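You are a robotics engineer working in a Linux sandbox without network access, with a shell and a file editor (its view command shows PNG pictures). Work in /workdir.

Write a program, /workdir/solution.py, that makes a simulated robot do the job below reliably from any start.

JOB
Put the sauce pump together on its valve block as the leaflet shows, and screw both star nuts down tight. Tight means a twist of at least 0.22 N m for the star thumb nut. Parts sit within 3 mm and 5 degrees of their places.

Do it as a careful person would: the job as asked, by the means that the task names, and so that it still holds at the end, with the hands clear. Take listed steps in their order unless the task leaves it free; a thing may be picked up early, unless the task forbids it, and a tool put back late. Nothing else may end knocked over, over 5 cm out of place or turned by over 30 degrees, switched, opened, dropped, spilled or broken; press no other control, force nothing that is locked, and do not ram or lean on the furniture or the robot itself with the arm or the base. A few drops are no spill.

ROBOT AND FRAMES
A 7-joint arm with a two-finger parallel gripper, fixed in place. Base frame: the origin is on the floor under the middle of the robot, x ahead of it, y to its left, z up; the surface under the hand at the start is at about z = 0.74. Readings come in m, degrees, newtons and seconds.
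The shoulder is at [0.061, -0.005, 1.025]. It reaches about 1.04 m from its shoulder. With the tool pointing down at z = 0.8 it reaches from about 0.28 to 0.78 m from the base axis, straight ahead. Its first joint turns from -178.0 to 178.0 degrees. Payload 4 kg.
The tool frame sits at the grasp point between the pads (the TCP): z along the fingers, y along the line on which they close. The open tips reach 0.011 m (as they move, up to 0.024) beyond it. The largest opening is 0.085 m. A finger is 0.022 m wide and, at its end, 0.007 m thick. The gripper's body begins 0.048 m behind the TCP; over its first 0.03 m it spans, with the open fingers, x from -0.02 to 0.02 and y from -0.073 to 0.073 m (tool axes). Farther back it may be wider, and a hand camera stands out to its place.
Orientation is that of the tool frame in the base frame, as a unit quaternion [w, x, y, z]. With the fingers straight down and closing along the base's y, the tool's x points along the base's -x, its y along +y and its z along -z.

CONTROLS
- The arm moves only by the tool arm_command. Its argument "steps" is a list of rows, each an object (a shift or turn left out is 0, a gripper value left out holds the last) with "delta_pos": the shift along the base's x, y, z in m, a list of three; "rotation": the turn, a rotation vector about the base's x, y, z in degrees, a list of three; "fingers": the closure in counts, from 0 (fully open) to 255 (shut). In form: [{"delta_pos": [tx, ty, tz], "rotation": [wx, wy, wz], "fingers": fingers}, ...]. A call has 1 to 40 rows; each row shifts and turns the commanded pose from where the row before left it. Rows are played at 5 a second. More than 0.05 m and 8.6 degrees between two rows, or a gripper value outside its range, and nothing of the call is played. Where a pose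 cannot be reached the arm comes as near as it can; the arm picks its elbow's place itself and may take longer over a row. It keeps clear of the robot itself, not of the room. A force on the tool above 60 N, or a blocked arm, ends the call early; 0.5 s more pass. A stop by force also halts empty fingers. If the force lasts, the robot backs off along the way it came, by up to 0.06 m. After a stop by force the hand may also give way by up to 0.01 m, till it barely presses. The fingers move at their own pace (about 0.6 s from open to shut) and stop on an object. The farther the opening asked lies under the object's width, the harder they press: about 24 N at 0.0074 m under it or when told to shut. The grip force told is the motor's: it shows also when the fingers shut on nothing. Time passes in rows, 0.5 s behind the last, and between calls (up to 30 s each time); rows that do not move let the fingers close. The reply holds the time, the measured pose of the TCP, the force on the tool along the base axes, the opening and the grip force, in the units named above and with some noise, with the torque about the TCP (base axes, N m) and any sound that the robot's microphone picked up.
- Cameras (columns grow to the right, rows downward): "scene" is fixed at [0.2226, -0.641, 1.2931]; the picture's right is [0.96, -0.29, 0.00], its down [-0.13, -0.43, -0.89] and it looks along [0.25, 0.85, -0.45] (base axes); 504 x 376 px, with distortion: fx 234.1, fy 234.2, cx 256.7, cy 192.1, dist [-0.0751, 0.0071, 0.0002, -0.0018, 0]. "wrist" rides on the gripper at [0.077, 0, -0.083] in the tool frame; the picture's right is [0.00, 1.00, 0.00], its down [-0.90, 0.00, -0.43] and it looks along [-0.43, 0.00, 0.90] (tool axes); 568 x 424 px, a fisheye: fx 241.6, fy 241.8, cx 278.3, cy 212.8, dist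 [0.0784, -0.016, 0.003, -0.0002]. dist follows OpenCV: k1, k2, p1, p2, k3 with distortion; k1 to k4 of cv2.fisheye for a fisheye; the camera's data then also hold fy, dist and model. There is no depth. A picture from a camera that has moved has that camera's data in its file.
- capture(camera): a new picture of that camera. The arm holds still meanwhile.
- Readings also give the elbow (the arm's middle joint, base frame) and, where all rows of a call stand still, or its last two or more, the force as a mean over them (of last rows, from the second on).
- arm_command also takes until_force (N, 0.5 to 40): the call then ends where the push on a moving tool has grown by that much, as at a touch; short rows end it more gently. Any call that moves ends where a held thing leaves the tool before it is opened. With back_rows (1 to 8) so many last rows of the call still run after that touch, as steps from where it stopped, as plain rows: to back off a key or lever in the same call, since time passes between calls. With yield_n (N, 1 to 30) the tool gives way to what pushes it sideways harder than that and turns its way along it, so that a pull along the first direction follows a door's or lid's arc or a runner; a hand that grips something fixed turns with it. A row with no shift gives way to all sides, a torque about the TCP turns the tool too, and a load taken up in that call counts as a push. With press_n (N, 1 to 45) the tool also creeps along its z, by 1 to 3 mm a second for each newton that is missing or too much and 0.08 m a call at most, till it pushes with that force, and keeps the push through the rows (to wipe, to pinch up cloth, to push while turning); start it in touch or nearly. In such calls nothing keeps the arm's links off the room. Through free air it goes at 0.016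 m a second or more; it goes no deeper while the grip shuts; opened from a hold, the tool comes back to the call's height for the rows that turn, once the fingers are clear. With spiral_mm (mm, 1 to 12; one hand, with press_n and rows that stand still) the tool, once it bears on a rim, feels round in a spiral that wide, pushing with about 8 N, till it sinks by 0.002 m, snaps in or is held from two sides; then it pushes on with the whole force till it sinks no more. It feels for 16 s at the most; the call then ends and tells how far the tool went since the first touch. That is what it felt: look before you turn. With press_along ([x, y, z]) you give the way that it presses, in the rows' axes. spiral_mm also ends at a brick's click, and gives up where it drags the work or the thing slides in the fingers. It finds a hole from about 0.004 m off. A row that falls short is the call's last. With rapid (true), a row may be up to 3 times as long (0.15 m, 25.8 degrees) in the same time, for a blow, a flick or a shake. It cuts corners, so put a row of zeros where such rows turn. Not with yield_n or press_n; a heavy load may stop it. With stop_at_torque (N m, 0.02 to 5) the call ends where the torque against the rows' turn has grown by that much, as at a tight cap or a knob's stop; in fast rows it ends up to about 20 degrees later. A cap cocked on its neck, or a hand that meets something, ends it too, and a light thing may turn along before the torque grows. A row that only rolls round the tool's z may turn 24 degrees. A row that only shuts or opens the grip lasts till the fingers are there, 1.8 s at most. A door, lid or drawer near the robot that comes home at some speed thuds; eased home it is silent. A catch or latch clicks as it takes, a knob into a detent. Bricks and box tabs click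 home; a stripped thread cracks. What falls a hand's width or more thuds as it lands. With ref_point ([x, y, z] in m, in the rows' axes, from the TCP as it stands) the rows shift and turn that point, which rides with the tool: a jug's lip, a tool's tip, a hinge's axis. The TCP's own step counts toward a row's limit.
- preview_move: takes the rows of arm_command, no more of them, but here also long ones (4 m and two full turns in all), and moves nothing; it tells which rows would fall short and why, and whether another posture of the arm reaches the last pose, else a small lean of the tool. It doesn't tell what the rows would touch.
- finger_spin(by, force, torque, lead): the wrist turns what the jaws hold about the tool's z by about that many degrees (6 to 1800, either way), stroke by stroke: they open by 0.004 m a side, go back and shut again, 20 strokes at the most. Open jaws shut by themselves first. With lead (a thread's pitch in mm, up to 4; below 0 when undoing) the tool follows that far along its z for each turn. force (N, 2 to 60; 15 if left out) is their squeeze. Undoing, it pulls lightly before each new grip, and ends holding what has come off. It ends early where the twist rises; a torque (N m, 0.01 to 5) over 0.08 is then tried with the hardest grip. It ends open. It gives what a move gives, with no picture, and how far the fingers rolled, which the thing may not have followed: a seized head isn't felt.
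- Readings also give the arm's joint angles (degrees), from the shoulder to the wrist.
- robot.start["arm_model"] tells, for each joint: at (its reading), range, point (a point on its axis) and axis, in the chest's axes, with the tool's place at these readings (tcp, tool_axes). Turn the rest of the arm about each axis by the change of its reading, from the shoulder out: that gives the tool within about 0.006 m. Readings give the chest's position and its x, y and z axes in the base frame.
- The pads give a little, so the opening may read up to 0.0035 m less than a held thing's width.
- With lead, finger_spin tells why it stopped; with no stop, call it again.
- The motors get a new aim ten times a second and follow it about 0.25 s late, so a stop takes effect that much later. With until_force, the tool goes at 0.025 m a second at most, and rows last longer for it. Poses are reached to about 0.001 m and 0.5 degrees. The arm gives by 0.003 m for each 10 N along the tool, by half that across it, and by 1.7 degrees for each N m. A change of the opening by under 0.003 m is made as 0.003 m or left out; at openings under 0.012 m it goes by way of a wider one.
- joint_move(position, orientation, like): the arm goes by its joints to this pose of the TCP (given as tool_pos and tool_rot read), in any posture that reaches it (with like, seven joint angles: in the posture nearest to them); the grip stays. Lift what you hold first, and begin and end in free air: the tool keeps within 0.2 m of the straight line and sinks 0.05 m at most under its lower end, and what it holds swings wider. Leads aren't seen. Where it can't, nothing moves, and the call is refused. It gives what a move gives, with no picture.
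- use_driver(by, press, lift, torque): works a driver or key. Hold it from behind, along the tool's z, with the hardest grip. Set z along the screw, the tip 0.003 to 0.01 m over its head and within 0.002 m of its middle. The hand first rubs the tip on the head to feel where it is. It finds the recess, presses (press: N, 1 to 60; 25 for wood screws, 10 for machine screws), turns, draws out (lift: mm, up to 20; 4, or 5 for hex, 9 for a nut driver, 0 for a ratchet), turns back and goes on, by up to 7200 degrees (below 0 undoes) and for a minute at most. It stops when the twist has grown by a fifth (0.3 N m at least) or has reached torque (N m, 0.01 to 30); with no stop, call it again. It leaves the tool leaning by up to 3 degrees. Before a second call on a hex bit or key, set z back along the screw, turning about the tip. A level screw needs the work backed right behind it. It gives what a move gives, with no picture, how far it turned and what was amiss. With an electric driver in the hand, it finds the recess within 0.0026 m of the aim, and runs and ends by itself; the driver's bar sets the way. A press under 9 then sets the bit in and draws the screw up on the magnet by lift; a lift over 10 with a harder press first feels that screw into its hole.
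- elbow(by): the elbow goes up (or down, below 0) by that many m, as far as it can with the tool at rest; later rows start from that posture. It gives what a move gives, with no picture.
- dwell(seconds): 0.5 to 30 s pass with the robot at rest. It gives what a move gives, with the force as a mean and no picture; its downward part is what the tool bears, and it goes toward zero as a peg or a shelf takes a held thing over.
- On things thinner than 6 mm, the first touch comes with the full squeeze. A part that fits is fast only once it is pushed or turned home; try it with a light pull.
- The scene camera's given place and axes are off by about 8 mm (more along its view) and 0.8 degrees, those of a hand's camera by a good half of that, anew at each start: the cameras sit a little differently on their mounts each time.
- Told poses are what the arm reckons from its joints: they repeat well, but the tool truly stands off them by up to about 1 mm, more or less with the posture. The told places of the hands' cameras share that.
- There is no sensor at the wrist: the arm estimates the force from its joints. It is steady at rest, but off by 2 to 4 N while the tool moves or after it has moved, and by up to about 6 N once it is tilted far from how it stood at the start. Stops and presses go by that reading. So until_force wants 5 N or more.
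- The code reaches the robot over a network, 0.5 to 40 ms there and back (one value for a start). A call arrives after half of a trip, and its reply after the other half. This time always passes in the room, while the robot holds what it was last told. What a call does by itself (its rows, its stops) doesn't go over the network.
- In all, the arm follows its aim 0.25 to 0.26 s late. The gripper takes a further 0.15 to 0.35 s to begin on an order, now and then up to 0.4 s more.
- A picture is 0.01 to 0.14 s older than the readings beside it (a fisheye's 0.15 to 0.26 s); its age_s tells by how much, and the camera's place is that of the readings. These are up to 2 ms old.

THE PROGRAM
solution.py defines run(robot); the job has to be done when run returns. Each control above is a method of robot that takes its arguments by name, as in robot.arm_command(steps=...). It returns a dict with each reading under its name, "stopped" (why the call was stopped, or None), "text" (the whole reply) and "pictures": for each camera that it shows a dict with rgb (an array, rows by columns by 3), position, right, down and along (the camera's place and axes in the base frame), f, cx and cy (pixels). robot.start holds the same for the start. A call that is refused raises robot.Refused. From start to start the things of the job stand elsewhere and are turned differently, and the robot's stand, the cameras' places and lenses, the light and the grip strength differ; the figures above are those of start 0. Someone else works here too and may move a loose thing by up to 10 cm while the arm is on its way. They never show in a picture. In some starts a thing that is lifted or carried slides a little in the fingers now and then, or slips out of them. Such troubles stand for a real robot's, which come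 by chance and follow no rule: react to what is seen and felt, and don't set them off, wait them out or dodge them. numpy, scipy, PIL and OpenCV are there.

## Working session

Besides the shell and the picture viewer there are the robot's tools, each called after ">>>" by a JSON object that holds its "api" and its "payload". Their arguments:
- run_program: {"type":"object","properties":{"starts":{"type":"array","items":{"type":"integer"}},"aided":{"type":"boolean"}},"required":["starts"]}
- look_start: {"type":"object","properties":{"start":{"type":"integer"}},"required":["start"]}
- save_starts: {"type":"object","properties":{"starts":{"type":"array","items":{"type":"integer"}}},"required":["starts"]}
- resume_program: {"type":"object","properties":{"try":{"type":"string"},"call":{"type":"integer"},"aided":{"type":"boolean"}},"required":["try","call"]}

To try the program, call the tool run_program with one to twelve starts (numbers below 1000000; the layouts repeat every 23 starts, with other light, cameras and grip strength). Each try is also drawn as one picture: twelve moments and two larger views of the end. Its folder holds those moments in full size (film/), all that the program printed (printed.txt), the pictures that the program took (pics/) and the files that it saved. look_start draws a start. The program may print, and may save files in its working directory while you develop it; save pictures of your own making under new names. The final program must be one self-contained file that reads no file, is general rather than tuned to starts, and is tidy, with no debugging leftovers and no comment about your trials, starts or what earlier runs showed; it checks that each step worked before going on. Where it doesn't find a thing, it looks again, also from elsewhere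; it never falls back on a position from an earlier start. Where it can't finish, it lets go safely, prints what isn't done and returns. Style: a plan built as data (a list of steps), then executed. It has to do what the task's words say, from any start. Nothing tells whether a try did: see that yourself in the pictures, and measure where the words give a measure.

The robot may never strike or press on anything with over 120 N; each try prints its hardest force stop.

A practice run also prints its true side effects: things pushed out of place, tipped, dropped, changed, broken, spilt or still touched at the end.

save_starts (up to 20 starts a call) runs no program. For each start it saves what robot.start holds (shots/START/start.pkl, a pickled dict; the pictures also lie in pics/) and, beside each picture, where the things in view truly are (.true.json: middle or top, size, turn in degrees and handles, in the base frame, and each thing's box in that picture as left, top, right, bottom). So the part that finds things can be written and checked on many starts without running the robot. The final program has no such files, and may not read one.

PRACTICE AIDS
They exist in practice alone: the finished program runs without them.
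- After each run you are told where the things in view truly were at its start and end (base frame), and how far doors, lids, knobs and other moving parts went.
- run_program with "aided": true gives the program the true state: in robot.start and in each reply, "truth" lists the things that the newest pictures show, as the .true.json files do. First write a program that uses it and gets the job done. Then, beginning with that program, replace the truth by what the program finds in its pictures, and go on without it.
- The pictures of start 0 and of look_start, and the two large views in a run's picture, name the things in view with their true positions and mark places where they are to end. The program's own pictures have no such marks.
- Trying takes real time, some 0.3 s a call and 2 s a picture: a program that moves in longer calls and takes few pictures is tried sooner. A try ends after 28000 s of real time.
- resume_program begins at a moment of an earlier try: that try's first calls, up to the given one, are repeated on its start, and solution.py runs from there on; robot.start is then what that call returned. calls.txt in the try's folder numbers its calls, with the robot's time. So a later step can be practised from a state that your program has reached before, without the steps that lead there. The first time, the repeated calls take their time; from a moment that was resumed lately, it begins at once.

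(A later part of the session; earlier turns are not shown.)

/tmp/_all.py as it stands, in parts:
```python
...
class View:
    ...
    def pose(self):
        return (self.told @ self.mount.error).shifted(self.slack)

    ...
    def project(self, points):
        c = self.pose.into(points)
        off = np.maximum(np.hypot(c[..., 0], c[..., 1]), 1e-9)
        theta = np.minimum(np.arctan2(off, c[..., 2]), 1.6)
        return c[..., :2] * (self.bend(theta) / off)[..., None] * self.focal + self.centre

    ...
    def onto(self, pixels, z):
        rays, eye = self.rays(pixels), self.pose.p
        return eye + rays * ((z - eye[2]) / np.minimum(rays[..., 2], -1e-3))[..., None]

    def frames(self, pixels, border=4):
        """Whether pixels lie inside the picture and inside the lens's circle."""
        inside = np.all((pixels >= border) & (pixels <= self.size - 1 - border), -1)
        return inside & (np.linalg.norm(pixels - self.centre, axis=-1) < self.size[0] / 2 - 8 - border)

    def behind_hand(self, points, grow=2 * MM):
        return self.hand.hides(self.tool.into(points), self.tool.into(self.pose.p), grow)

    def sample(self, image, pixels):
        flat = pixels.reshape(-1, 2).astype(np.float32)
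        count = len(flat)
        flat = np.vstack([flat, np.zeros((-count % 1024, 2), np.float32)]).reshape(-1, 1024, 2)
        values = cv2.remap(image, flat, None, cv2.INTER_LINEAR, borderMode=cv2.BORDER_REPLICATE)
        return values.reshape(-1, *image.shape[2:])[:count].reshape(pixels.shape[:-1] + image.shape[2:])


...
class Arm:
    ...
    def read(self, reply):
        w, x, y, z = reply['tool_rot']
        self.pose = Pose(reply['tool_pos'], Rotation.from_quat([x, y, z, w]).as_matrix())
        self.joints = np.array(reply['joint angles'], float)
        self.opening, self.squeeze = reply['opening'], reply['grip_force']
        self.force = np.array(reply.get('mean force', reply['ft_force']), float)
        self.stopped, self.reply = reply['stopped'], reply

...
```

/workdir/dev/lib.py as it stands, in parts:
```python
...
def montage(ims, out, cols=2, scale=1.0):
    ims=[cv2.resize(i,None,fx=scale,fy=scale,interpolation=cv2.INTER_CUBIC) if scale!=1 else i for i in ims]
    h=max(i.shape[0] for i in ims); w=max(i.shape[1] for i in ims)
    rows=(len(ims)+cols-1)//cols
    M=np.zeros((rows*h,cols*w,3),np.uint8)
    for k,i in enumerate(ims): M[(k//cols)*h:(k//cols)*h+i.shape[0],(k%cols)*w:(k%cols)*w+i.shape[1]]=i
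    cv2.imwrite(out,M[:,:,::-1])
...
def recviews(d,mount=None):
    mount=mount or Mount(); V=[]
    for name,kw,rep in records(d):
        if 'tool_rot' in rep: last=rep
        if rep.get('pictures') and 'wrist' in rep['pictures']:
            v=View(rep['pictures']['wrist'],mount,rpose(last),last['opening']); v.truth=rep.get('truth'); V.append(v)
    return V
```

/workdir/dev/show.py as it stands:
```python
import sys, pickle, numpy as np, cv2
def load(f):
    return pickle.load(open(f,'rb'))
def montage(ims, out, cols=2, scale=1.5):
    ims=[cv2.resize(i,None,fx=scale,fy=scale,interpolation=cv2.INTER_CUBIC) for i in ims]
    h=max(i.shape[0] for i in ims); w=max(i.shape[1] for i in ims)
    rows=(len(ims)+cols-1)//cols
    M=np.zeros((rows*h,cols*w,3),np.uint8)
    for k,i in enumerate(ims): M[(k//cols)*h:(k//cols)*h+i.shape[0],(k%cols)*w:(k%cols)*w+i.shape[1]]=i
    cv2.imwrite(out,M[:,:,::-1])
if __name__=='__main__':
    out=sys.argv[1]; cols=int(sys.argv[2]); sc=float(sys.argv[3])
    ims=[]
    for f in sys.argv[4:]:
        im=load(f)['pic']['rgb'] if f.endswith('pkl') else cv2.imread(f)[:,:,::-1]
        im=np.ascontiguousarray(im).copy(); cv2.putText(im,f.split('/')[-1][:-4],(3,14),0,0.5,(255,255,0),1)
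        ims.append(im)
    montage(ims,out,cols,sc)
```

>>> {"api": "run_program", "payload": {"starts": [38,39,40,41,42,44,45], "aided": true}}

```text
start 38: the program ran to its end; ended at 28 s after 18 calls; force stops 0; side effects: none; picture: runs/009_start38/film.png
truly, at the start (base frame, m): valve ball middle [0.431, 0.158, 0.751], turned -157.0 degrees; seal ring middle [0.591, 0.301, 0.76], turned 89.0 degrees; pump cylinder middle [0.637, 0.07, 0.775], turned 22.0 degrees; piston middle [0.597, -0.041, 0.784], turned -88.0 degrees; valve ball middle [0.459, 0.074, 0.751], turned 4.0 degrees; seal ring middle [0.59, 0.226, 0.76], turned 89.0 degrees; pump cylinder middle [0.552, 0.033, 0.775], turned 106.0 degrees; piston middle [0.756, -0.235, 0.751], turned -67.0 degrees; valve ball middle [0.776, 0.275, 0.751], turned 115.0 degrees; seal ring middle [0.59, 0.151, 0.76], turned 89.0 degrees; pump cylinder middle [0.424, 0.318, 0.775], turned -97.0 degrees; piston middle [0.542, -0.257, 0.792], turned -154.0 degrees; yoke bar middle [0.473, -0.49, 0.758], turned 50.0 degrees; star thumb nut middle [0.46, -0.103, 0.75], turned -68.0 degrees; star thumb nut middle [0.676, -0.477, 0.758], turned -80.0 degrees
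truly, at the end (base frame, m): valve ball middle [0.431, 0.158, 0.751], turned -157.0 degrees; seal ring middle [0.591, 0.301, 0.76], turned 89.0 degrees; pump cylinder middle [0.637, 0.07, 0.775], turned 22.0 degrees; piston middle [0.597, -0.041, 0.784], turned -88.0 degrees; valve ball middle [0.459, 0.074, 0.751], turned 4.0 degrees; seal ring middle [0.59, 0.226, 0.76], turned 89.0 degrees; pump cylinder middle [0.552, 0.033, 0.775], turned 106.0 degrees; piston middle [0.756, -0.235, 0.751], turned -67.0 degrees; valve ball middle [0.776, 0.275, 0.751], turned 115.0 degrees; seal ring middle [0.59, 0.151, 0.76], turned 89.0 degrees; pump cylinder middle [0.424, 0.318, 0.775], turned -97.0 degrees; piston middle [0.542, -0.257, 0.792], turned -154.0 degrees; yoke bar middle [0.473, -0.49, 0.758], turned 50.0 degrees; star thumb nut middle [0.46, -0.103, 0.75], turned -68.0 degrees; star thumb nut middle [0.676, -0.477, 0.758], turned -80.0 degrees; piston drain board middle [0.57, -0.375, 0.75], turned -80.0 degrees

start 39: the program ran to its end; ended at 38 s after 23 calls; force stops 0; side effects: none; picture: runs/009_start39/film.png
truly, at the start (base frame, m): valve ball middle [0.605, 0.402, 0.751], turned -31.0 degrees; seal ring middle [0.39, 0.596, 0.76], turned 93.0 degrees; pump cylinder middle [0.452, 0.693, 0.759], turned -178.0 degrees; piston middle [0.429, -0.026, 0.792], turned 41.0 degrees; valve ball middle [0.584, 0.271, 0.751], turned 70.0 degrees; seal ring middle [0.394, 0.521, 0.76], turned 93.0 degrees; pump cylinder middle [0.305, 0.324, 0.775], turned 164.0 degrees; piston middle [0.715, -0.187, 0.784], turned -46.0 degrees; valve ball middle [0.419, 0.274, 0.751], turned 54.0 degrees; seal ring middle [0.398, 0.446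, 0.76], turned 93.0 degrees; pump cylinder middle [0.285, 0.553, 0.783], turned -18.0 degrees; piston middle [0.649, 0.092, 0.784], turned -116.0 degrees; yoke bar middle [0.351, 0.153, 0.751], turned -88.0 degrees; star thumb nut middle [0.634, -0.113, 0.75], turned 167.0 degrees; star thumb nut middle [0.278, -0.088, 0.75], turned -98.0 degrees; piston drain board middle [0.455, -0.08, 0.75], turned -90.0 degrees
truly, at the end (base frame, m): seal ring middle [0.39, 0.596, 0.76], turned 93.0 degrees; pump cylinder middle [0.452, 0.693, 0.759], turned -178.0 degrees; piston middle [0.429, -0.026, 0.792], turned 41.0 degrees; valve ball middle [0.584, 0.271, 0.751], turned 70.0 degrees; seal ring middle [0.394, 0.521, 0.76], turned 93.0 degrees; pump cylinder middle [0.305, 0.324, 0.775], turned 164.0 degrees; piston middle [0.715, -0.187, 0.784], turned -46.0 degrees; valve ball middle [0.419, 0.274, 0.751], turned 54.0 degrees; seal ring middle [0.398, 0.446, 0.76], turned 93.0 degrees; pump cylinder middle [0.285, 0.553, 0.783], turned -18.0 degrees; piston middle [0.649, 0.092, 0.784], turned -116.0 degrees; yoke bar middle [0.351, 0.153, 0.751], turned -88.0 degrees; star thumb nut middle [0.634, -0.113, 0.75], turned 167.0 degrees; star thumb nut middle [0.278, -0.088, 0.75], turned -98.0 degrees; piston drain board middle [0.455, -0.08, 0.75], turned -90.0 degrees

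start 40: the program ran to its end; ended at 28 s after 18 calls; force stops 0; side effects: none; picture: runs/009_start40/film.png
truly, at the start (base frame, m): valve ball middle [0.392, 0.534, 0.751], turned -170.0 degrees; seal ring middle [0.569, 0.459, 0.76], turned 87.0 degrees; pump cylinder middle [0.392, 0.39, 0.759], turned 87.0 degrees; piston middle [0.6, -0.088, 0.792], turned -119.0 degrees; valve ball middle [0.674, 0.581, 0.751], turned -37.0 degrees; seal ring middle [0.565, 0.385, 0.76], turned 87.0 degrees; pump cylinder middle [0.498, 0.617, 0.775], turned -145.0 degrees; piston middle [0.439, -0.024, 0.784], turned 170.0 degrees; valve ball middle [0.381, 0.055, 0.751], turned 132.0 degrees; seal ring middle [0.562, 0.31, 0.76], turned 87.0 degrees; pump cylinder middle [0.391, 0.478, 0.775], turned -59.0 degrees; piston middle [0.655, -0.034, 0.784], turned 90.0 degrees; yoke bar middle [0.603, -0.303, 0.765], turned -82.0 degrees; star thumb nut middle [0.441, -0.128, 0.75], turned -164.0 degrees; star thumb nut middle [0.496, 0.068, 0.75], turned 52.0 degrees; seal drain board middle [0.577, 0.384, 0.749], turned -93.0 degrees
truly, at the end (base frame, m): valve ball middle [0.392, 0.534, 0.751], turned -170.0 degrees; seal ring middle [0.569, 0.459, 0.76], turned 87.0 degrees; pump cylinder middle [0.392, 0.39, 0.759], turned 87.0 degrees; piston middle [0.6, -0.088, 0.792], turned -119.0 degrees; valve ball middle [0.674, 0.581, 0.751], turned -37.0 degrees; seal ring middle [0.565, 0.385, 0.76], turned 87.0 degrees; pump cylinder middle [0.498, 0.617, 0.775], turned -145.0 degrees; piston middle [0.439, -0.024, 0.784], turned 170.0 degrees; valve ball middle [0.381, 0.055, 0.751], turned 132.0 degrees; seal ring middle [0.562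, 0.31, 0.76], turned 87.0 degrees; pump cylinder middle [0.391, 0.478, 0.775], turned -59.0 degrees; piston middle [0.655, -0.034, 0.784], turned 90.0 degrees; yoke bar middle [0.603, -0.303, 0.765], turned -82.0 degrees; star thumb nut middle [0.441, -0.128, 0.75], turned -164.0 degrees; star thumb nut middle [0.496, 0.068, 0.75], turned 52.0 degrees; piston drain board middle [0.632, -0.212, 0.75], turned -83.0 degrees

start 41: the program ran to its end; ended at 30 s after 22 calls; force stops 0; side effects: none; picture: runs/009_start41/film.png
truly, at the start (base frame, m): valve ball middle [0.321, 0.282, 0.751], turned -121.0 degrees; seal ring middle [0.493, 0.445, 0.76], turned 90.0 degrees; pump cylinder middle [0.459, 0.139, 0.775], turned 52.0 degrees; piston middle [0.472, 0.032, 0.784], turned -89.0 degrees; valve ball middle [0.315, 0.12, 0.751], turned -66.0 degrees; seal ring middle [0.493, 0.37, 0.76], turned 90.0 degrees; pump cylinder middle [0.557, 0.328, 0.783], turned -139.0 degrees; piston middle [0.553, -0.406, 0.784], turned -6.0 degrees; valve ball middle [0.315, 0.398, 0.751], turned 70.0 degrees; seal ring middle [0.493, 0.295, 0.76], turned 90.0 degrees; pump cylinder middle [0.524, 0.529, 0.775], turned -80.0 degrees; piston middle [0.405, -0.408, 0.784], turned -100.0 degrees; yoke bar middle [0.49, -0.23, 0.765], turned -90.0 degrees; star thumb nut middle [0.327, -0.075, 0.75], turned -157.0 degrees; star thumb nut middle [0.318, -0.161, 0.75], turned -126.0 degrees; seal drain board middle [0.505, 0.37, 0.749], turned -90.0 degrees
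truly, at the end (base frame, m): valve ball middle [0.321, 0.282, 0.751], turned -121.0 degrees; seal ring middle [0.493, 0.445, 0.76], turned 90.0 degrees; pump cylinder middle [0.459, 0.139, 0.775], turned 52.0 degrees; piston middle [0.472, 0.032, 0.784], turned -89.0 degrees; valve ball middle [0.315, 0.12, 0.751], turned -66.0 degrees; seal ring middle [0.493, 0.37, 0.76], turned 90.0 degrees; pump cylinder middle [0.557, 0.328, 0.783], turned -139.0 degrees; piston middle [0.553, -0.406, 0.784], turned -6.0 degrees; valve ball middle [0.315, 0.398, 0.751], turned 70.0 degrees; seal ring middle [0.493, 0.295, 0.76], turned 90.0 degrees; pump cylinder middle [0.524, 0.529, 0.775], turned -80.0 degrees; piston middle [0.405, -0.408, 0.784], turned -100.0 degrees; yoke bar middle [0.49, -0.23, 0.765], turned -90.0 degrees; star thumb nut middle [0.327, -0.075, 0.75], turned -157.0 degrees; star thumb nut middle [0.318, -0.161, 0.75], turned -126.0 degrees; piston drain board middle [0.505, -0.23, 0.75], turned -90.0 degrees

start 42: the program ran to its end; ended at 44 s after 25 calls; force stops 0; side effects: none; picture: runs/009_start42/film.png
truly, at the start (base frame, m): valve ball middle [0.575, 0.265, 0.751], turned -83.0 degrees; seal ring middle [0.503, 0.626, 0.76], turned 79.0 degrees; pump cylinder middle [0.302, 0.327, 0.775], turned -131.0 degrees; piston middle [0.425, -0.273, 0.784], turned -13.0 degrees; valve ball middle [0.611, 0.55, 0.759], turned -71.0 degrees; seal ring middle [0.489, 0.552, 0.76], turned 79.0 degrees; pump cylinder middle [0.287, 0.454, 0.775], turned -144.0 degrees; piston middle [0.358, -0.075, 0.792], turned 86.0 degrees; valve ball middle [0.553, 0.517, 0.759], turned 134.0 degrees; seal ring middle [0.476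, 0.478, 0.76], turned 79.0 degrees; pump cylinder middle [0.388, 0.311, 0.775], turned 120.0 degrees; piston middle [0.59, 0.104, 0.784], turned 148.0 degrees; yoke bar middle [0.377, 0.035, 0.76], turned 166.0 degrees; star thumb nut middle [0.344, 0.249, 0.75], turned -167.0 degrees; star thumb nut middle [0.341, -0.178, 0.758], turned -88.0 degrees
truly, at the end (base frame, m): valve ball middle [0.575, 0.265, 0.751], turned -83.0 degrees; seal ring middle [0.503, 0.626, 0.76], turned 79.0 degrees; pump cylinder middle [0.302, 0.327, 0.775], turned -131.0 degrees; piston middle [0.425, -0.273, 0.784], turned -13.0 degrees; valve ball middle [0.611, 0.55, 0.759], turned -71.0 degrees; seal ring middle [0.489, 0.552, 0.76], turned 79.0 degrees; pump cylinder middle [0.287, 0.454, 0.775], turned -144.0 degrees; piston middle [0.358, -0.075, 0.792], turned 86.0 degrees; valve ball middle [0.553, 0.517, 0.759], turned 134.0 degrees; seal ring middle [0.476, 0.478, 0.76], turned 79.0 degrees; pump cylinder middle [0.388, 0.311, 0.775], turned 120.0 degrees; piston middle [0.59, 0.104, 0.784], turned 148.0 degrees; yoke bar middle [0.377, 0.035, 0.76], turned 166.0 degrees; star thumb nut middle [0.344, 0.249, 0.75], turned -167.0 degrees; star thumb nut middle [0.341, -0.178, 0.758], turned -88.0 degrees; seal drain board middle [0.501, 0.55, 0.749], turned -101.0 degrees

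start 44: the program ran to its end; ended at 30 s after 20 calls; force stops 0; side effects: none; picture: runs/009_start44/film.png
truly, at the start (base frame, m): valve ball middle [0.459, 0.032, 0.751], turned -125.0 degrees; seal ring middle [0.52, 0.319, 0.76], turned 86.0 degrees; pump cylinder middle [0.571, 0.452, 0.775], turned 102.0 degrees; piston middle [0.67, -0.05, 0.784], turned 99.0 degrees; valve ball middle [0.786, 0.183, 0.751], turned 69.0 degrees; seal ring middle [0.515, 0.244, 0.76], turned 86.0 degrees; pump cylinder middle [0.688, 0.439, 0.775], turned -167.0 degrees; piston middle [0.528, -0.408, 0.792], turned 52.0 degrees; valve ball middle [0.412, 0.274, 0.759], turned 119.0 degrees; seal ring middle [0.51, 0.17, 0.76], turned 86.0 degrees; pump cylinder middle [0.389, 0.044, 0.775], turned -112.0 degrees; piston middle [0.542, -0.071, 0.784], turned -176.0 degrees; yoke bar middle [0.623, -0.409, 0.763], turned 84.0 degrees; star thumb nut middle [0.486, -0.042, 0.75], turned -54.0 degrees; star thumb nut middle [0.735, -0.496, 0.758], turned 33.0 degrees; seal drain board middle [0.527, 0.244, 0.749], turned -94.0 degrees
truly, at the end (base frame, m): valve ball middle [0.459, 0.032, 0.751], turned -125.0 degrees; seal ring middle [0.52, 0.319, 0.76], turned 86.0 degrees; pump cylinder middle [0.571, 0.452, 0.775], turned 102.0 degrees; piston middle [0.67, -0.05, 0.784], turned 99.0 degrees; valve ball middle [0.786, 0.183, 0.751], turned 69.0 degrees; seal ring middle [0.515, 0.244, 0.76], turned 86.0 degrees; pump cylinder middle [0.688, 0.439, 0.775], turned -167.0 degrees; piston middle [0.528, -0.408, 0.792], turned 52.0 degrees; valve ball middle [0.412, 0.274, 0.759], turned 119.0 degrees; seal ring middle [0.51, 0.17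, 0.76], turned 86.0 degrees; pump cylinder middle [0.389, 0.044, 0.775], turned -112.0 degrees; piston middle [0.542, -0.071, 0.784], turned -176.0 degrees; yoke bar middle [0.623, -0.409, 0.763], turned 84.0 degrees; star thumb nut middle [0.486, -0.042, 0.75], turned -54.0 degrees; star thumb nut middle [0.735, -0.496, 0.758], turned 33.0 degrees; piston drain board middle [0.644, -0.359, 0.75], turned -98.0 degrees

start 45: the program ran to its end; ended at 23 s after 16 calls; force stops 0; side effects: none; picture: runs/009_start45/film.png
truly, at the start (base frame, m): valve ball middle [0.502, 0.356, 0.751], turned -135.0 degrees; seal ring middle [0.543, 0.645, 0.76], turned 90.0 degrees; pump cylinder middle [0.408, 0.373, 0.775], turned -64.0 degrees; piston middle [0.63, -0.197, 0.784], turned 179.0 degrees; valve ball middle [0.542, 0.423, 0.751], turned -2.0 degrees; seal ring middle [0.543, 0.57, 0.76], turned 90.0 degrees; pump cylinder middle [0.508, 0.749, 0.775], turned -60.0 degrees; piston middle [0.395, -0.043, 0.784], turned -45.0 degrees; valve ball middle [0.735, 0.595, 0.751], turned -117.0 degrees; seal ring middle [0.543, 0.495, 0.76], turned 90.0 degrees; pump cylinder middle [0.698, 0.192, 0.775], turned -14.0 degrees; piston middle [0.571, -0.028, 0.792], turned -110.0 degrees; yoke bar middle [0.486, 0.195, 0.752], turned -51.0 degrees; star thumb nut middle [0.526, -0.174, 0.755], turned -164.0 degrees; star thumb nut middle [0.488, -0.035, 0.758], turned -91.0 degrees; piston drain board middle [0.589, -0.01, 0.75], turned -84.0 degrees
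truly, at the end (base frame, m): valve ball middle [0.502, 0.356, 0.751], turned -135.0 degrees; seal ring middle [0.543, 0.645, 0.76], turned 90.0 degrees; pump cylinder middle [0.408, 0.373, 0.775], turned -64.0 degrees; piston middle [0.63, -0.197, 0.784], turned 179.0 degrees; valve ball middle [0.542, 0.423, 0.751], turned -2.0 degrees; seal ring middle [0.543, 0.57, 0.76], turned 90.0 degrees; pump cylinder middle [0.508, 0.749, 0.775], turned -60.0 degrees; piston middle [0.395, -0.043, 0.784], turned -45.0 degrees; seal ring middle [0.543, 0.495, 0.76], turned 90.0 degrees; pump cylinder middle [0.698, 0.192, 0.775], turned -14.0 degrees; piston middle [0.571, -0.028, 0.792], turned -110.0 degrees; yoke bar middle [0.486, 0.195, 0.752], turned -51.0 degrees; star thumb nut middle [0.526, -0.174, 0.755], turned -164.0 degrees; star thumb nut middle [0.488, -0.035, 0.758], turned -91.0 degrees; piston drain board middle [0.589, -0.01, 0.75], turned -84.0 degrees
```

```bash
cd /workdir
cat >> dev/lib.py <<'EOF'
def surveydir(s): return glob.glob('/workdir/runs/00[789]_start%d'%s)[0]
def alltruth(V):
    T={}
    for v in V:
        for t in v.truth or []: T[(t['name'],tuple(t['centre']))]=t
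    return list(T.values())
EOF
cat > /tmp/a.py <<'EOF'
exec(open('/workdir/dev/lib.py').read())
ims=[]
for s in (24,27,29,31,32,33,35,36,38,39,42,44,45):
    V=recviews(surveydir(s)); T=alltruth(V)
    for t in [t for t in T if t['name']=='piston' and (t['foot_top_z'][0]>0.742 or t['tilt']>20)][:1]:
        c=np.array(t['centre'])
        vs=[v for v in V if v.frames(v.project(c),20) and not v.behind_hand(c[None])[0]]
        vs=sorted(vs,key=lambda v:np.linalg.norm(v.pose.p-c))[:4]
        for v in vs:
            x,y=v.project(c); im=cv2.getRectSubPix(v.rgb,(70,70),(float(x),float(y))); ims.append(cv2.resize(im,None,fx=3,fy=3,interpolation=cv2.INTER_CUBIC))
        ims+= [np.zeros((210,210,3),np.uint8)]*(4-len(vs))
    print(s,len(V),[(t['name'],t['centre'],t['size'],t['yaw']) for t in T if t['name']=='leaflet'])
montage(ims,'view/a.png',cols=8)
EOF
python3 /tmp/a.py
```

```text
24 12 [('leaflet', [0.65, 0.594, 0.873], [0.42, 0.193, 0.265], -33.0)]
27 10 [('leaflet', [0.909, 0.129, 0.873], [0.42, 0.193, 0.265], -87.0)]
29 10 [('leaflet', [0.914, 0.133, 0.873], [0.42, 0.193, 0.265], -82.0)]
31 12 [('leaflet', [0.869, -0.665, 0.873], [0.42, 0.193, 0.265], -90.0), ('leaflet', [0.835, 0.17, 0.873], [0.42, 0.193, 0.265], -93.0)]
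32 12 [('leaflet', [0.693, 0.574, 0.873], [0.42, 0.193, 0.265], -45.0)]
33 10 [('leaflet', [0.938, 0.026, 0.873], [0.42, 0.193, 0.265], -90.0)]
35 14 [('leaflet', [0.834, -0.016, 0.873], [0.42, 0.193, 0.265], -94.0)]
36 12 [('leaflet', [0.758, 0.547, 0.873], [0.42, 0.193, 0.265], -44.0)]
38 10 [('leaflet', [0.917, -0.169, 0.873], [0.42, 0.193, 0.265], -94.0)]
39 12 [('leaflet', [0.792, 0.182, 0.873], [0.42, 0.193, 0.265], -89.0)]
42 13 [('leaflet', [0.774, 0.136, 0.873], [0.42, 0.193, 0.265], -93.0), ('leaflet', [0.819, -0.615, 0.873], [0.42, 0.193, 0.265], -90.0)]
44 11 [('leaflet', [0.91, -0.069, 0.873], [0.42, 0.193, 0.265], -90.0)]
45 9 [('leaflet', [0.919, -0.565, 0.873], [0.42, 0.193, 0.265], -90.0), ('leaflet', [0.908, 0.174, 0.873], [0.42, 0.193, 0.265], -84.0)]
```

View /workdir/view/a.png

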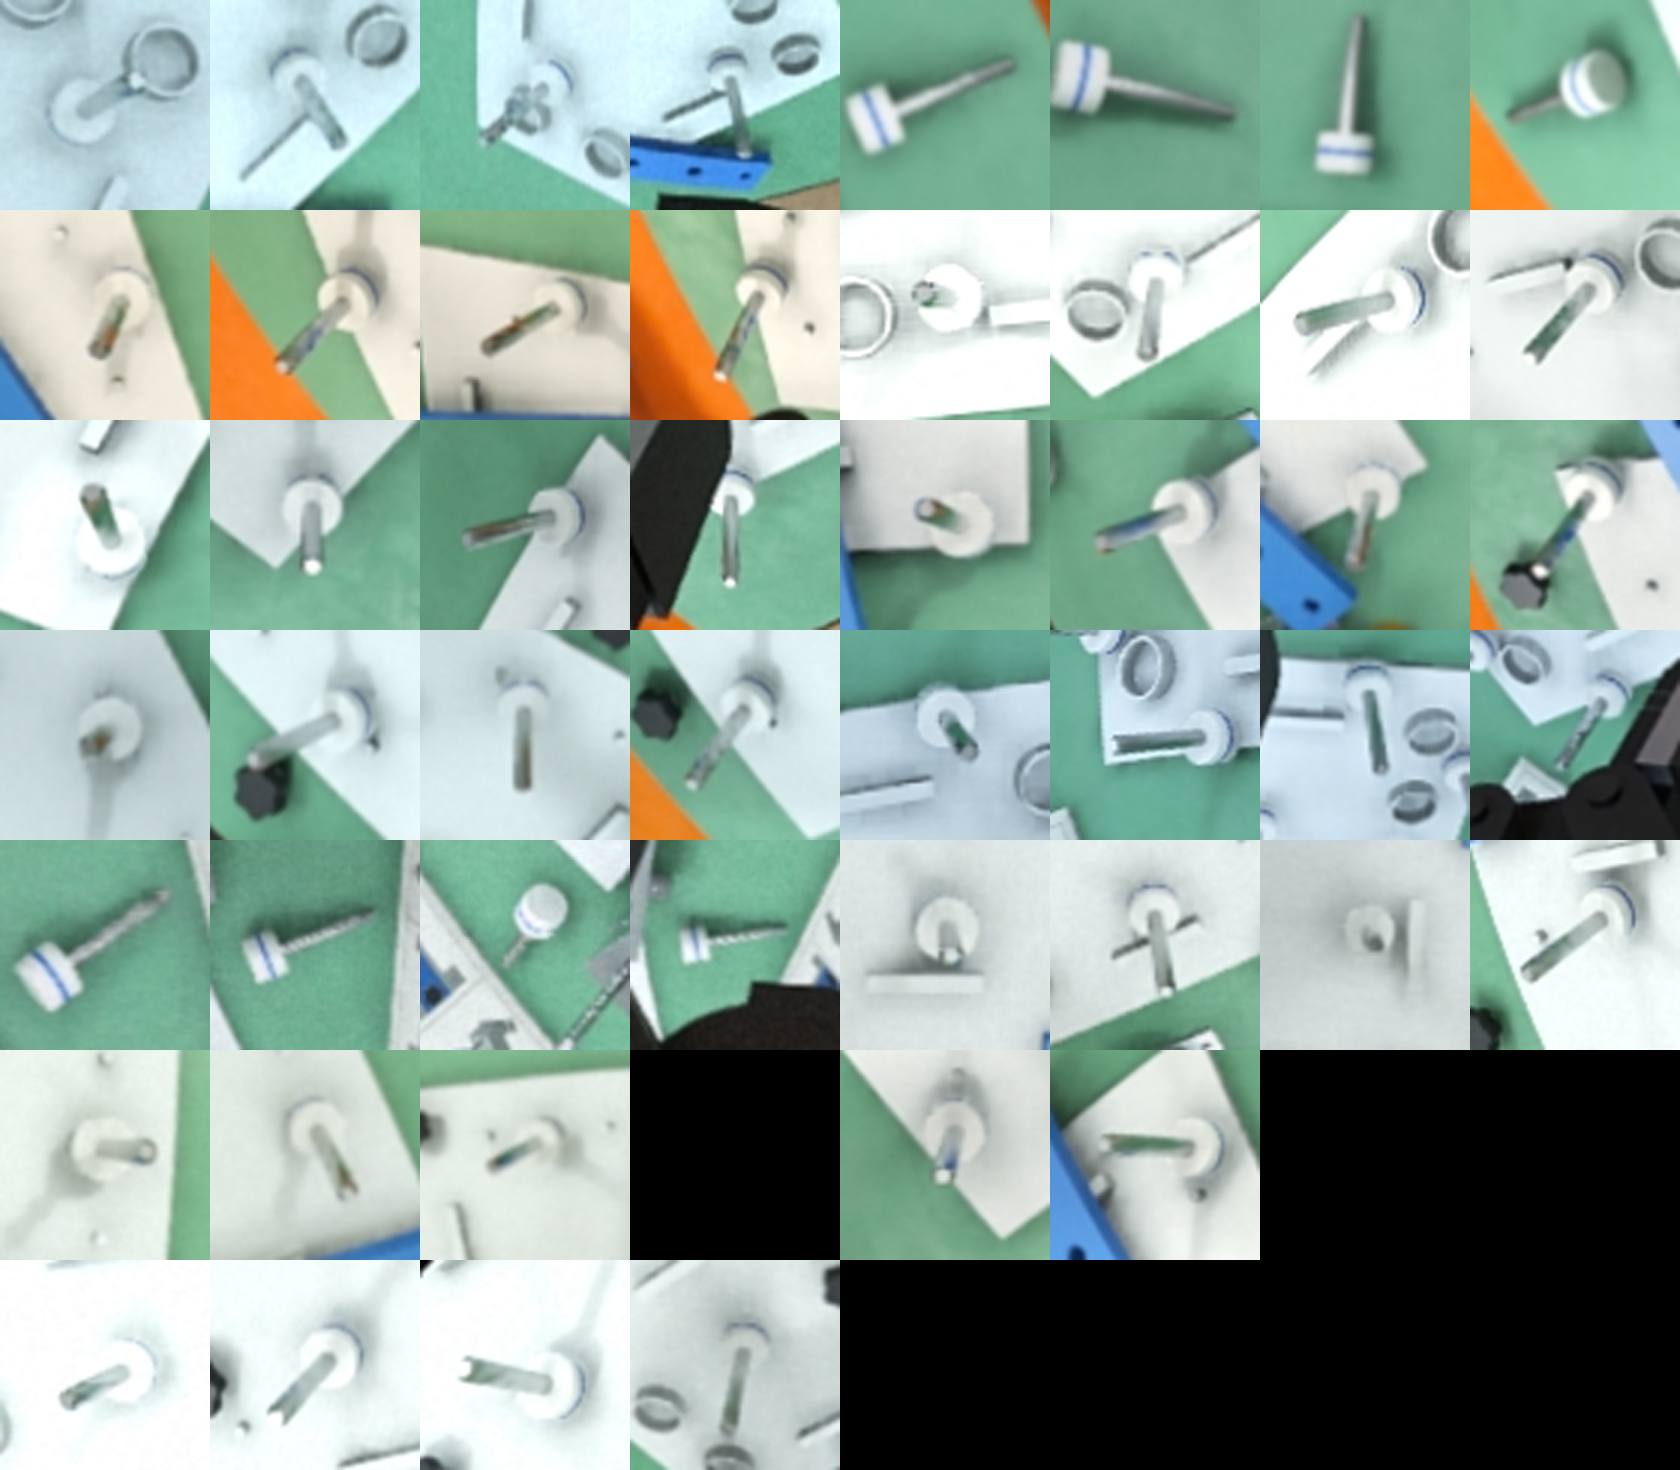

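```bash
cd /workdir && cat > /tmp/a.py <<'EOF'
exec(open('/workdir/dev/lib.py').read())
ims=[]
for s in range(23,46):
    V=recviews(surveydir(s)); G=[]; N=[]
    for v in V:
        r,g,b=v.smooth.transpose(2,0,1)
        m=(g>1.08*r)&(g>1.0*b)&(g>50)&(g-np.minimum(r,b)>0.18*g)
        if m.sum()>5000:
            G.append(np.median(v.smooth[m],0))
            gx=cv2.Sobel(v.smooth,-1,1,0)/8; N.append(np.median(np.abs(gx[m])))
    G=np.array(G); g=np.median(G,0)
    T=alltruth(V); b=[t for t in T if 'board' in t['name']]
    W=[]
    for t in b:
        c=np.array(t['centre'])+np.mgrid[-.08:.08:9j,-.08:.08:9j,0:0:1j].reshape(3,-1).T
        for v in V:
            uv=v.project(c); ok=v.frames(uv,10)&~v.behind_hand(c)
            if ok.mean()>0.8: W.append(np.median(v.sample(v.smooth,uv[ok]),0))
    w=np.median(W,0)
    print(s,'green',g.round(),'G range',G[:,1].min().round(),G[:,1].max().round(),'r/g %.2f..%.2f b/g %.2f..%.2f'%((G[:,0]/G[:,1]).min(),(G[:,0]/G[:,1]).max(),(G[:,2]/G[:,1]).min(),(G[:,2]/G[:,1]).max()),'white',w.round(),(w/g).round(2),'noise %.2f'%np.median(N))
EOF
python3 /tmp/a.py
```

```text
23 green [118. 185. 152.] G range 174.0 194.0 r/g 0.62..0.64 b/g 0.81..0.82 white [214. 232. 238.] [1.82 1.25 1.57] noise 0.69
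24 green [115. 190. 162.] G range 172.0 209.0 r/g 0.59..0.61 b/g 0.84..0.85 white [218. 248. 254.] [1.89 1.31 1.57] noise 0.93
25 green [113. 168. 129.] G range 162.0 179.0 r/g 0.66..0.69 b/g 0.76..0.78 white [219. 221. 215.] [1.93 1.32 1.67] noise 0.78
26 green [119. 172. 142.] G range 161.0 184.0 r/g 0.66..0.69 b/g 0.81..0.83 white [241. 239. 237.] [2.03 1.39 1.67] noise 0.54
27 green [109. 167. 138.] G range 154.0 192.0 r/g 0.63..0.66 b/g 0.81..0.83 white [206. 218. 220.] [1.9 1.3 1.6] noise 0.47
28 green [121. 189. 154.] G range 176.0 210.0 r/g 0.64..0.65 b/g 0.81..0.82 white [245. 254. 254.] [2.02 1.34 1.65] noise 0.63
29 green [119. 170. 124.] G range 151.0 185.0 r/g 0.68..0.71 b/g 0.72..0.74 white [221. 217. 209.] [1.85 1.28 1.68] noise 0.51
30 green [101. 160. 132.] G range 158.0 179.0 r/g 0.61..0.63 b/g 0.81..0.83 white [213. 229. 231.] [2.12 1.43 1.75] noise 0.68
31 green [119. 178. 144.] G range 165.0 204.0 r/g 0.66..0.68 b/g 0.80..0.82 white [240. 247. 244.] [2.01 1.38 1.69] noise 0.56
32 green [108. 170. 138.] G range 153.0 194.0 r/g 0.63..0.65 b/g 0.81..0.82 white [222. 234. 234.] [2.06 1.38 1.7 ] noise 0.60
33 green [120. 176. 144.] G range 158.0 187.0 r/g 0.67..0.69 b/g 0.81..0.83 white [211. 215. 222.] [1.76 1.22 1.54] noise 0.52
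34 green [115. 179. 143.] G range 157.0 194.0 r/g 0.64..0.65 b/g 0.79..0.81 white [228. 242. 241.] [1.98 1.35 1.69] noise 0.63
35 green [103. 164. 135.] G range 154.0 188.0 r/g 0.61..0.64 b/g 0.80..0.83 white [209. 226. 229.] [2.02 1.37 1.7 ] noise 0.52
36 green [ 99. 164. 145.] G range 156.0 180.0 r/g 0.60..0.62 b/g 0.88..0.89 white [200. 221. 235.] [2.02 1.35 1.62] noise 0.48
37 green [108. 165. 138.] G range 154.0 187.0 r/g 0.64..0.66 b/g 0.82..0.84 white [215. 223. 228.] [2.   1.35 1.66] noise 0.53
38 green [115. 176. 148.] G range 166.0 198.0 r/g 0.65..0.66 b/g 0.83..0.85 white [225. 235. 240.] [1.96 1.33 1.62] noise 0.87
39 green [109. 166. 134.] G range 148.0 179.0 r/g 0.64..0.67 b/g 0.79..0.82 white [213. 222. 222.] [1.96 1.34 1.66] noise 0.68
40 green [105. 157. 121.] G range 147.0 171.0 r/g 0.65..0.67 b/g 0.76..0.78 white [195. 204. 206.] [1.85 1.3  1.7 ] noise 0.63
41 green [116. 187. 161.] G range 167.0 204.0 r/g 0.61..0.63 b/g 0.85..0.86 white [209. 231. 249.] [1.79 1.24 1.55] noise 0.57
42 green [111. 168. 126.] G range 150.0 194.0 r/g 0.66..0.68 b/g 0.74..0.77 white [215. 223. 216.] [1.93 1.33 1.72] noise 0.60
43 green [126. 189. 159.] G range 160.0 210.0 r/g 0.65..0.68 b/g 0.83..0.84 white [252. 254. 254.] [2.01 1.34 1.6 ] noise 0.72
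44 green [126. 186. 149.] G range 154.0 199.0 r/g 0.67..0.69 b/g 0.79..0.80 white [236. 241. 238.] [1.87 1.29 1.6 ] noise 0.53
45 green [120. 185. 150.] G range 169.0 203.0 r/g 0.64..0.66 b/g 0.80..0.82 white [235. 247. 246.] [1.96 1.33 1.64] noise 0.73
```

```bash
cd /workdir && cat > /tmp/a.py <<'EOF'
exec(open('/workdir/dev/lib.py').read())
def ramp(x,a,b): return np.clip((x-a)/(b-a),0,1)
def tints(v):
    r,g,b=v.smooth.transpose(2,0,1)
    m=(g>1.15*r)&(g>1.05*b)&(b>0.6*g)&(g>80)
    im=v.smooth*(np.array([115,175,142])/np.median(v.smooth[m],0)).astype(np.float32)+1
    r,g,b=im.transpose(2,0,1)
    T={}
    T['green']=ramp(r/g,.85,.75)*ramp(b/g,.97,.9)*ramp(b/g,.6,.68)*ramp(g,60,90)
    T['red']=ramp(g/r,.7,.55)*ramp((g-b)/r,.2,.1)*ramp(r,50,80)
    T['blue']=ramp(r/b,.75,.6)*ramp(g/b,.92,.8)*ramp(b,45,70)
    T['amber']=ramp(b/g,.68,.55)*ramp(r/g,1.75,1.55)*ramp(g,40,60)
    T['black']=ramp(im.max(2),125,95)*ramp(np.ptp(im,axis=2),40,25)
    small=cv2.medianBlur(cv2.resize(v.rgb,None,fx=.25,fy=.25,interpolation=cv2.INTER_AREA),15)
    back=cv2.resize(small,tuple(v.size)).astype(np.float32)
    T['odd']=ramp(np.abs(v.smooth-back).max(2),12,35)
    return T
ims=[]
for s,c in ((36,(0.72,.2)),(39,(.33,.52)),(29,(.5,-.2)),(35,(.5,-.1))):
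    V=recviews(surveydir(s)); v=min(V[1:],key=lambda v:np.linalg.norm(v.onto(np.array([280.,150]),.74)[:2]-c))
    T=tints(v); o=np.zeros_like(v.smooth)
    for k,col in (('green',(0,90,0)),('red',(255,0,0)),('blue',(0,80,255)),('amber',(255,200,0)),('black',(200,0,200))): o+=T[k][...,None]*np.array(col,np.float32)
    ims+=[v.rgb,np.clip(o,0,255).astype(np.uint8),np.dstack([(T['odd']*255).astype(np.uint8)]*3)]
montage(ims,'view/a.png',cols=3)
for s in (35,45,30,27):
    print([(t['name'],t['centre'],t['size'],t['tilt'],t['foot_top_z']) for t in alltruth(recviews(surveydir(s))) if t['tilt']>5])
EOF
python3 /tmp/a.py
```

```text
Traceback (most recent call last):
  File "/tmp/a.py", line 26, in <module>
    print([(t['name'],t['centre'],t['size'],t['tilt'],t['foot_top_z']) for t in alltruth(recviews(surveydir(s))) if t['tilt']>5])
                                                                                                                    ~^^^^^^^^
KeyError: 'tilt'
```

View /workdir/view/a.png

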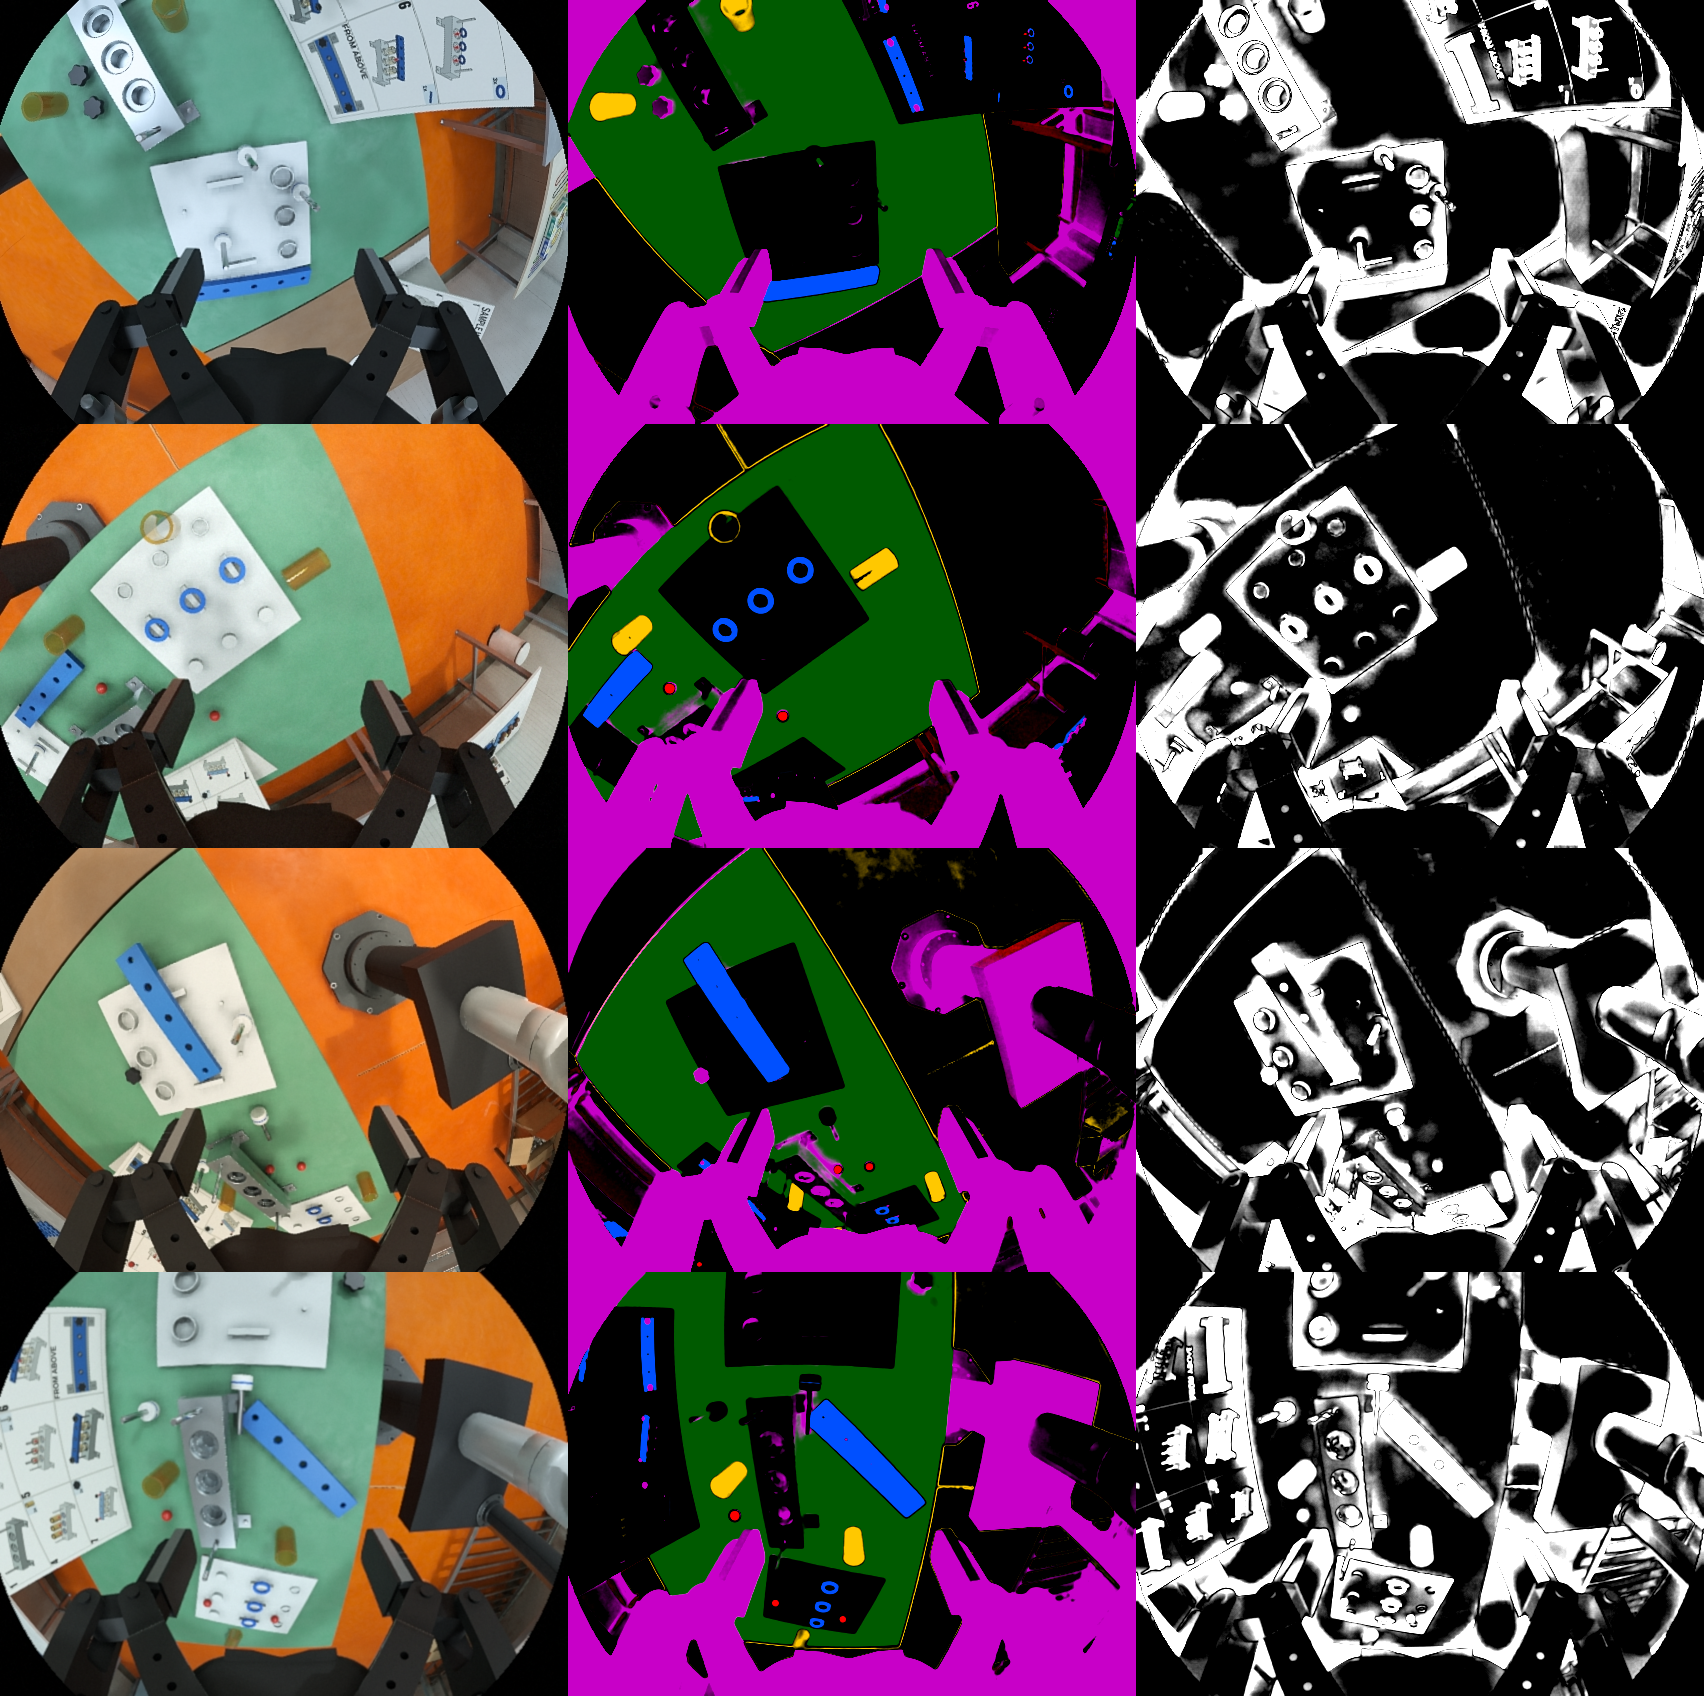

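```bash
cd /workdir && cat > /tmp/a.py <<'EOF'
exec(open('/workdir/dev/lib.py').read())
for s in (35,45,30,27):
    print([(t['name'],t['centre'],t['size'],t['tilt'],t['foot_top_z']) for t in alltruth(recviews(surveydir(s))) if t.get('tilt',0)>5])
print(sorted(os.listdir('runs/005_start0'))[:60]); print(sorted(os.listdir('runs/006_start0')))
V=recviews(surveydir(39)); ims=[]
for c in ((0.79,.18,.87),(0.79,0.39,.8),(0.79,-0.03,.8)):
  c=np.array(c)
  for v in sorted([v for v in V if v.frames(v.project(c),30) and not v.behind_hand(c[None])[0]],key=lambda v:np.linalg.norm(v.pose.p-c))[1:3]: ims.append(v.rgb)
montage(ims[:6],'view/a.png',cols=3)
EOF
python3 /tmp/a.py; python3 dev/show.py view/b.png 2 1.5 $(ls runs/005_start0/b*.pkl | head -2)
```

```text
[('pump cylinder', [0.573, 0.586, 0.759], [0.04, 0.04, 0.07], 90, [0.735, 0.783]), ('piston', [0.497, -0.036, 0.758], [0.031, 0.031, 0.089], 86, [0.734, 0.782]), ('star thumb nut', [0.574, -0.388, 0.755], [0.034, 0.029, 0.02], 90, [0.733, 0.776])]
[('star thumb nut', [0.526, -0.174, 0.755], [0.034, 0.029, 0.02], 90, [0.74, 0.769])]
[('pump cylinder', [0.576, -0.265, 0.76], [0.04, 0.04, 0.07], 90, [0.732, 0.788]), ('pump cylinder', [0.374, -0.476, 0.779], [0.04, 0.04, 0.07], 13, [0.739, 0.818]), ('pump cylinder', [0.441, -0.655, 0.759], [0.04, 0.04, 0.07], 90, [0.735, 0.783])]
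[('piston', [0.392, -0.168, 0.751], [0.031, 0.031, 0.089], 99, [0.727, 0.776]), ('yoke bar', [0.624, -0.058, 0.751], [0.248, 0.046, 0.014], 10, [0.74, 0.762])]
['b00.pkl', 'b01.pkl', 'b02.pkl', 'b03.pkl', 'b04.pkl', 'b05.pkl', 'b06.pkl', 'b07.pkl', 'b08.pkl', 'b09.pkl', 'b10.pkl', 'b12.pkl', 'c00.pkl', 'c01.pkl', 'c02.pkl', 'c03.pkl', 'calls.txt', 'film', 'film.png', 'hand0.pkl', 'hand1.pkl', 'hand2.pkl', 'log.txt', 'n00.pkl', 'n01.pkl', 'n02.pkl', 'n03.pkl', 'p00.pkl', 'p01.pkl', 'p02.pkl', 'p03.pkl', 'pics', 'printed.txt', 'r01.pkl', 'r04.pkl', 'solution.py', 'y00.pkl', 'y01.pkl', 'y02.pkl', 'y03.pkl']
['calls.txt', 'e0.pkl', 'e1.pkl', 'e10.pkl', 'e11.pkl', 'e12.pkl', 'e13.pkl', 'e14.pkl', 'e15.pkl', 'e16.pkl', 'e17.pkl', 'e18.pkl', 'e19.pkl', 'e2.pkl', 'e20.pkl', 'e3.pkl', 'e4.pkl', 'e5.pkl', 'e6.pkl', 'e7.pkl', 'e8.pkl', 'e9.pkl', 'film', 'film.png', 'log.txt', 'pics', 'printed.txt', 'solution.py']
```

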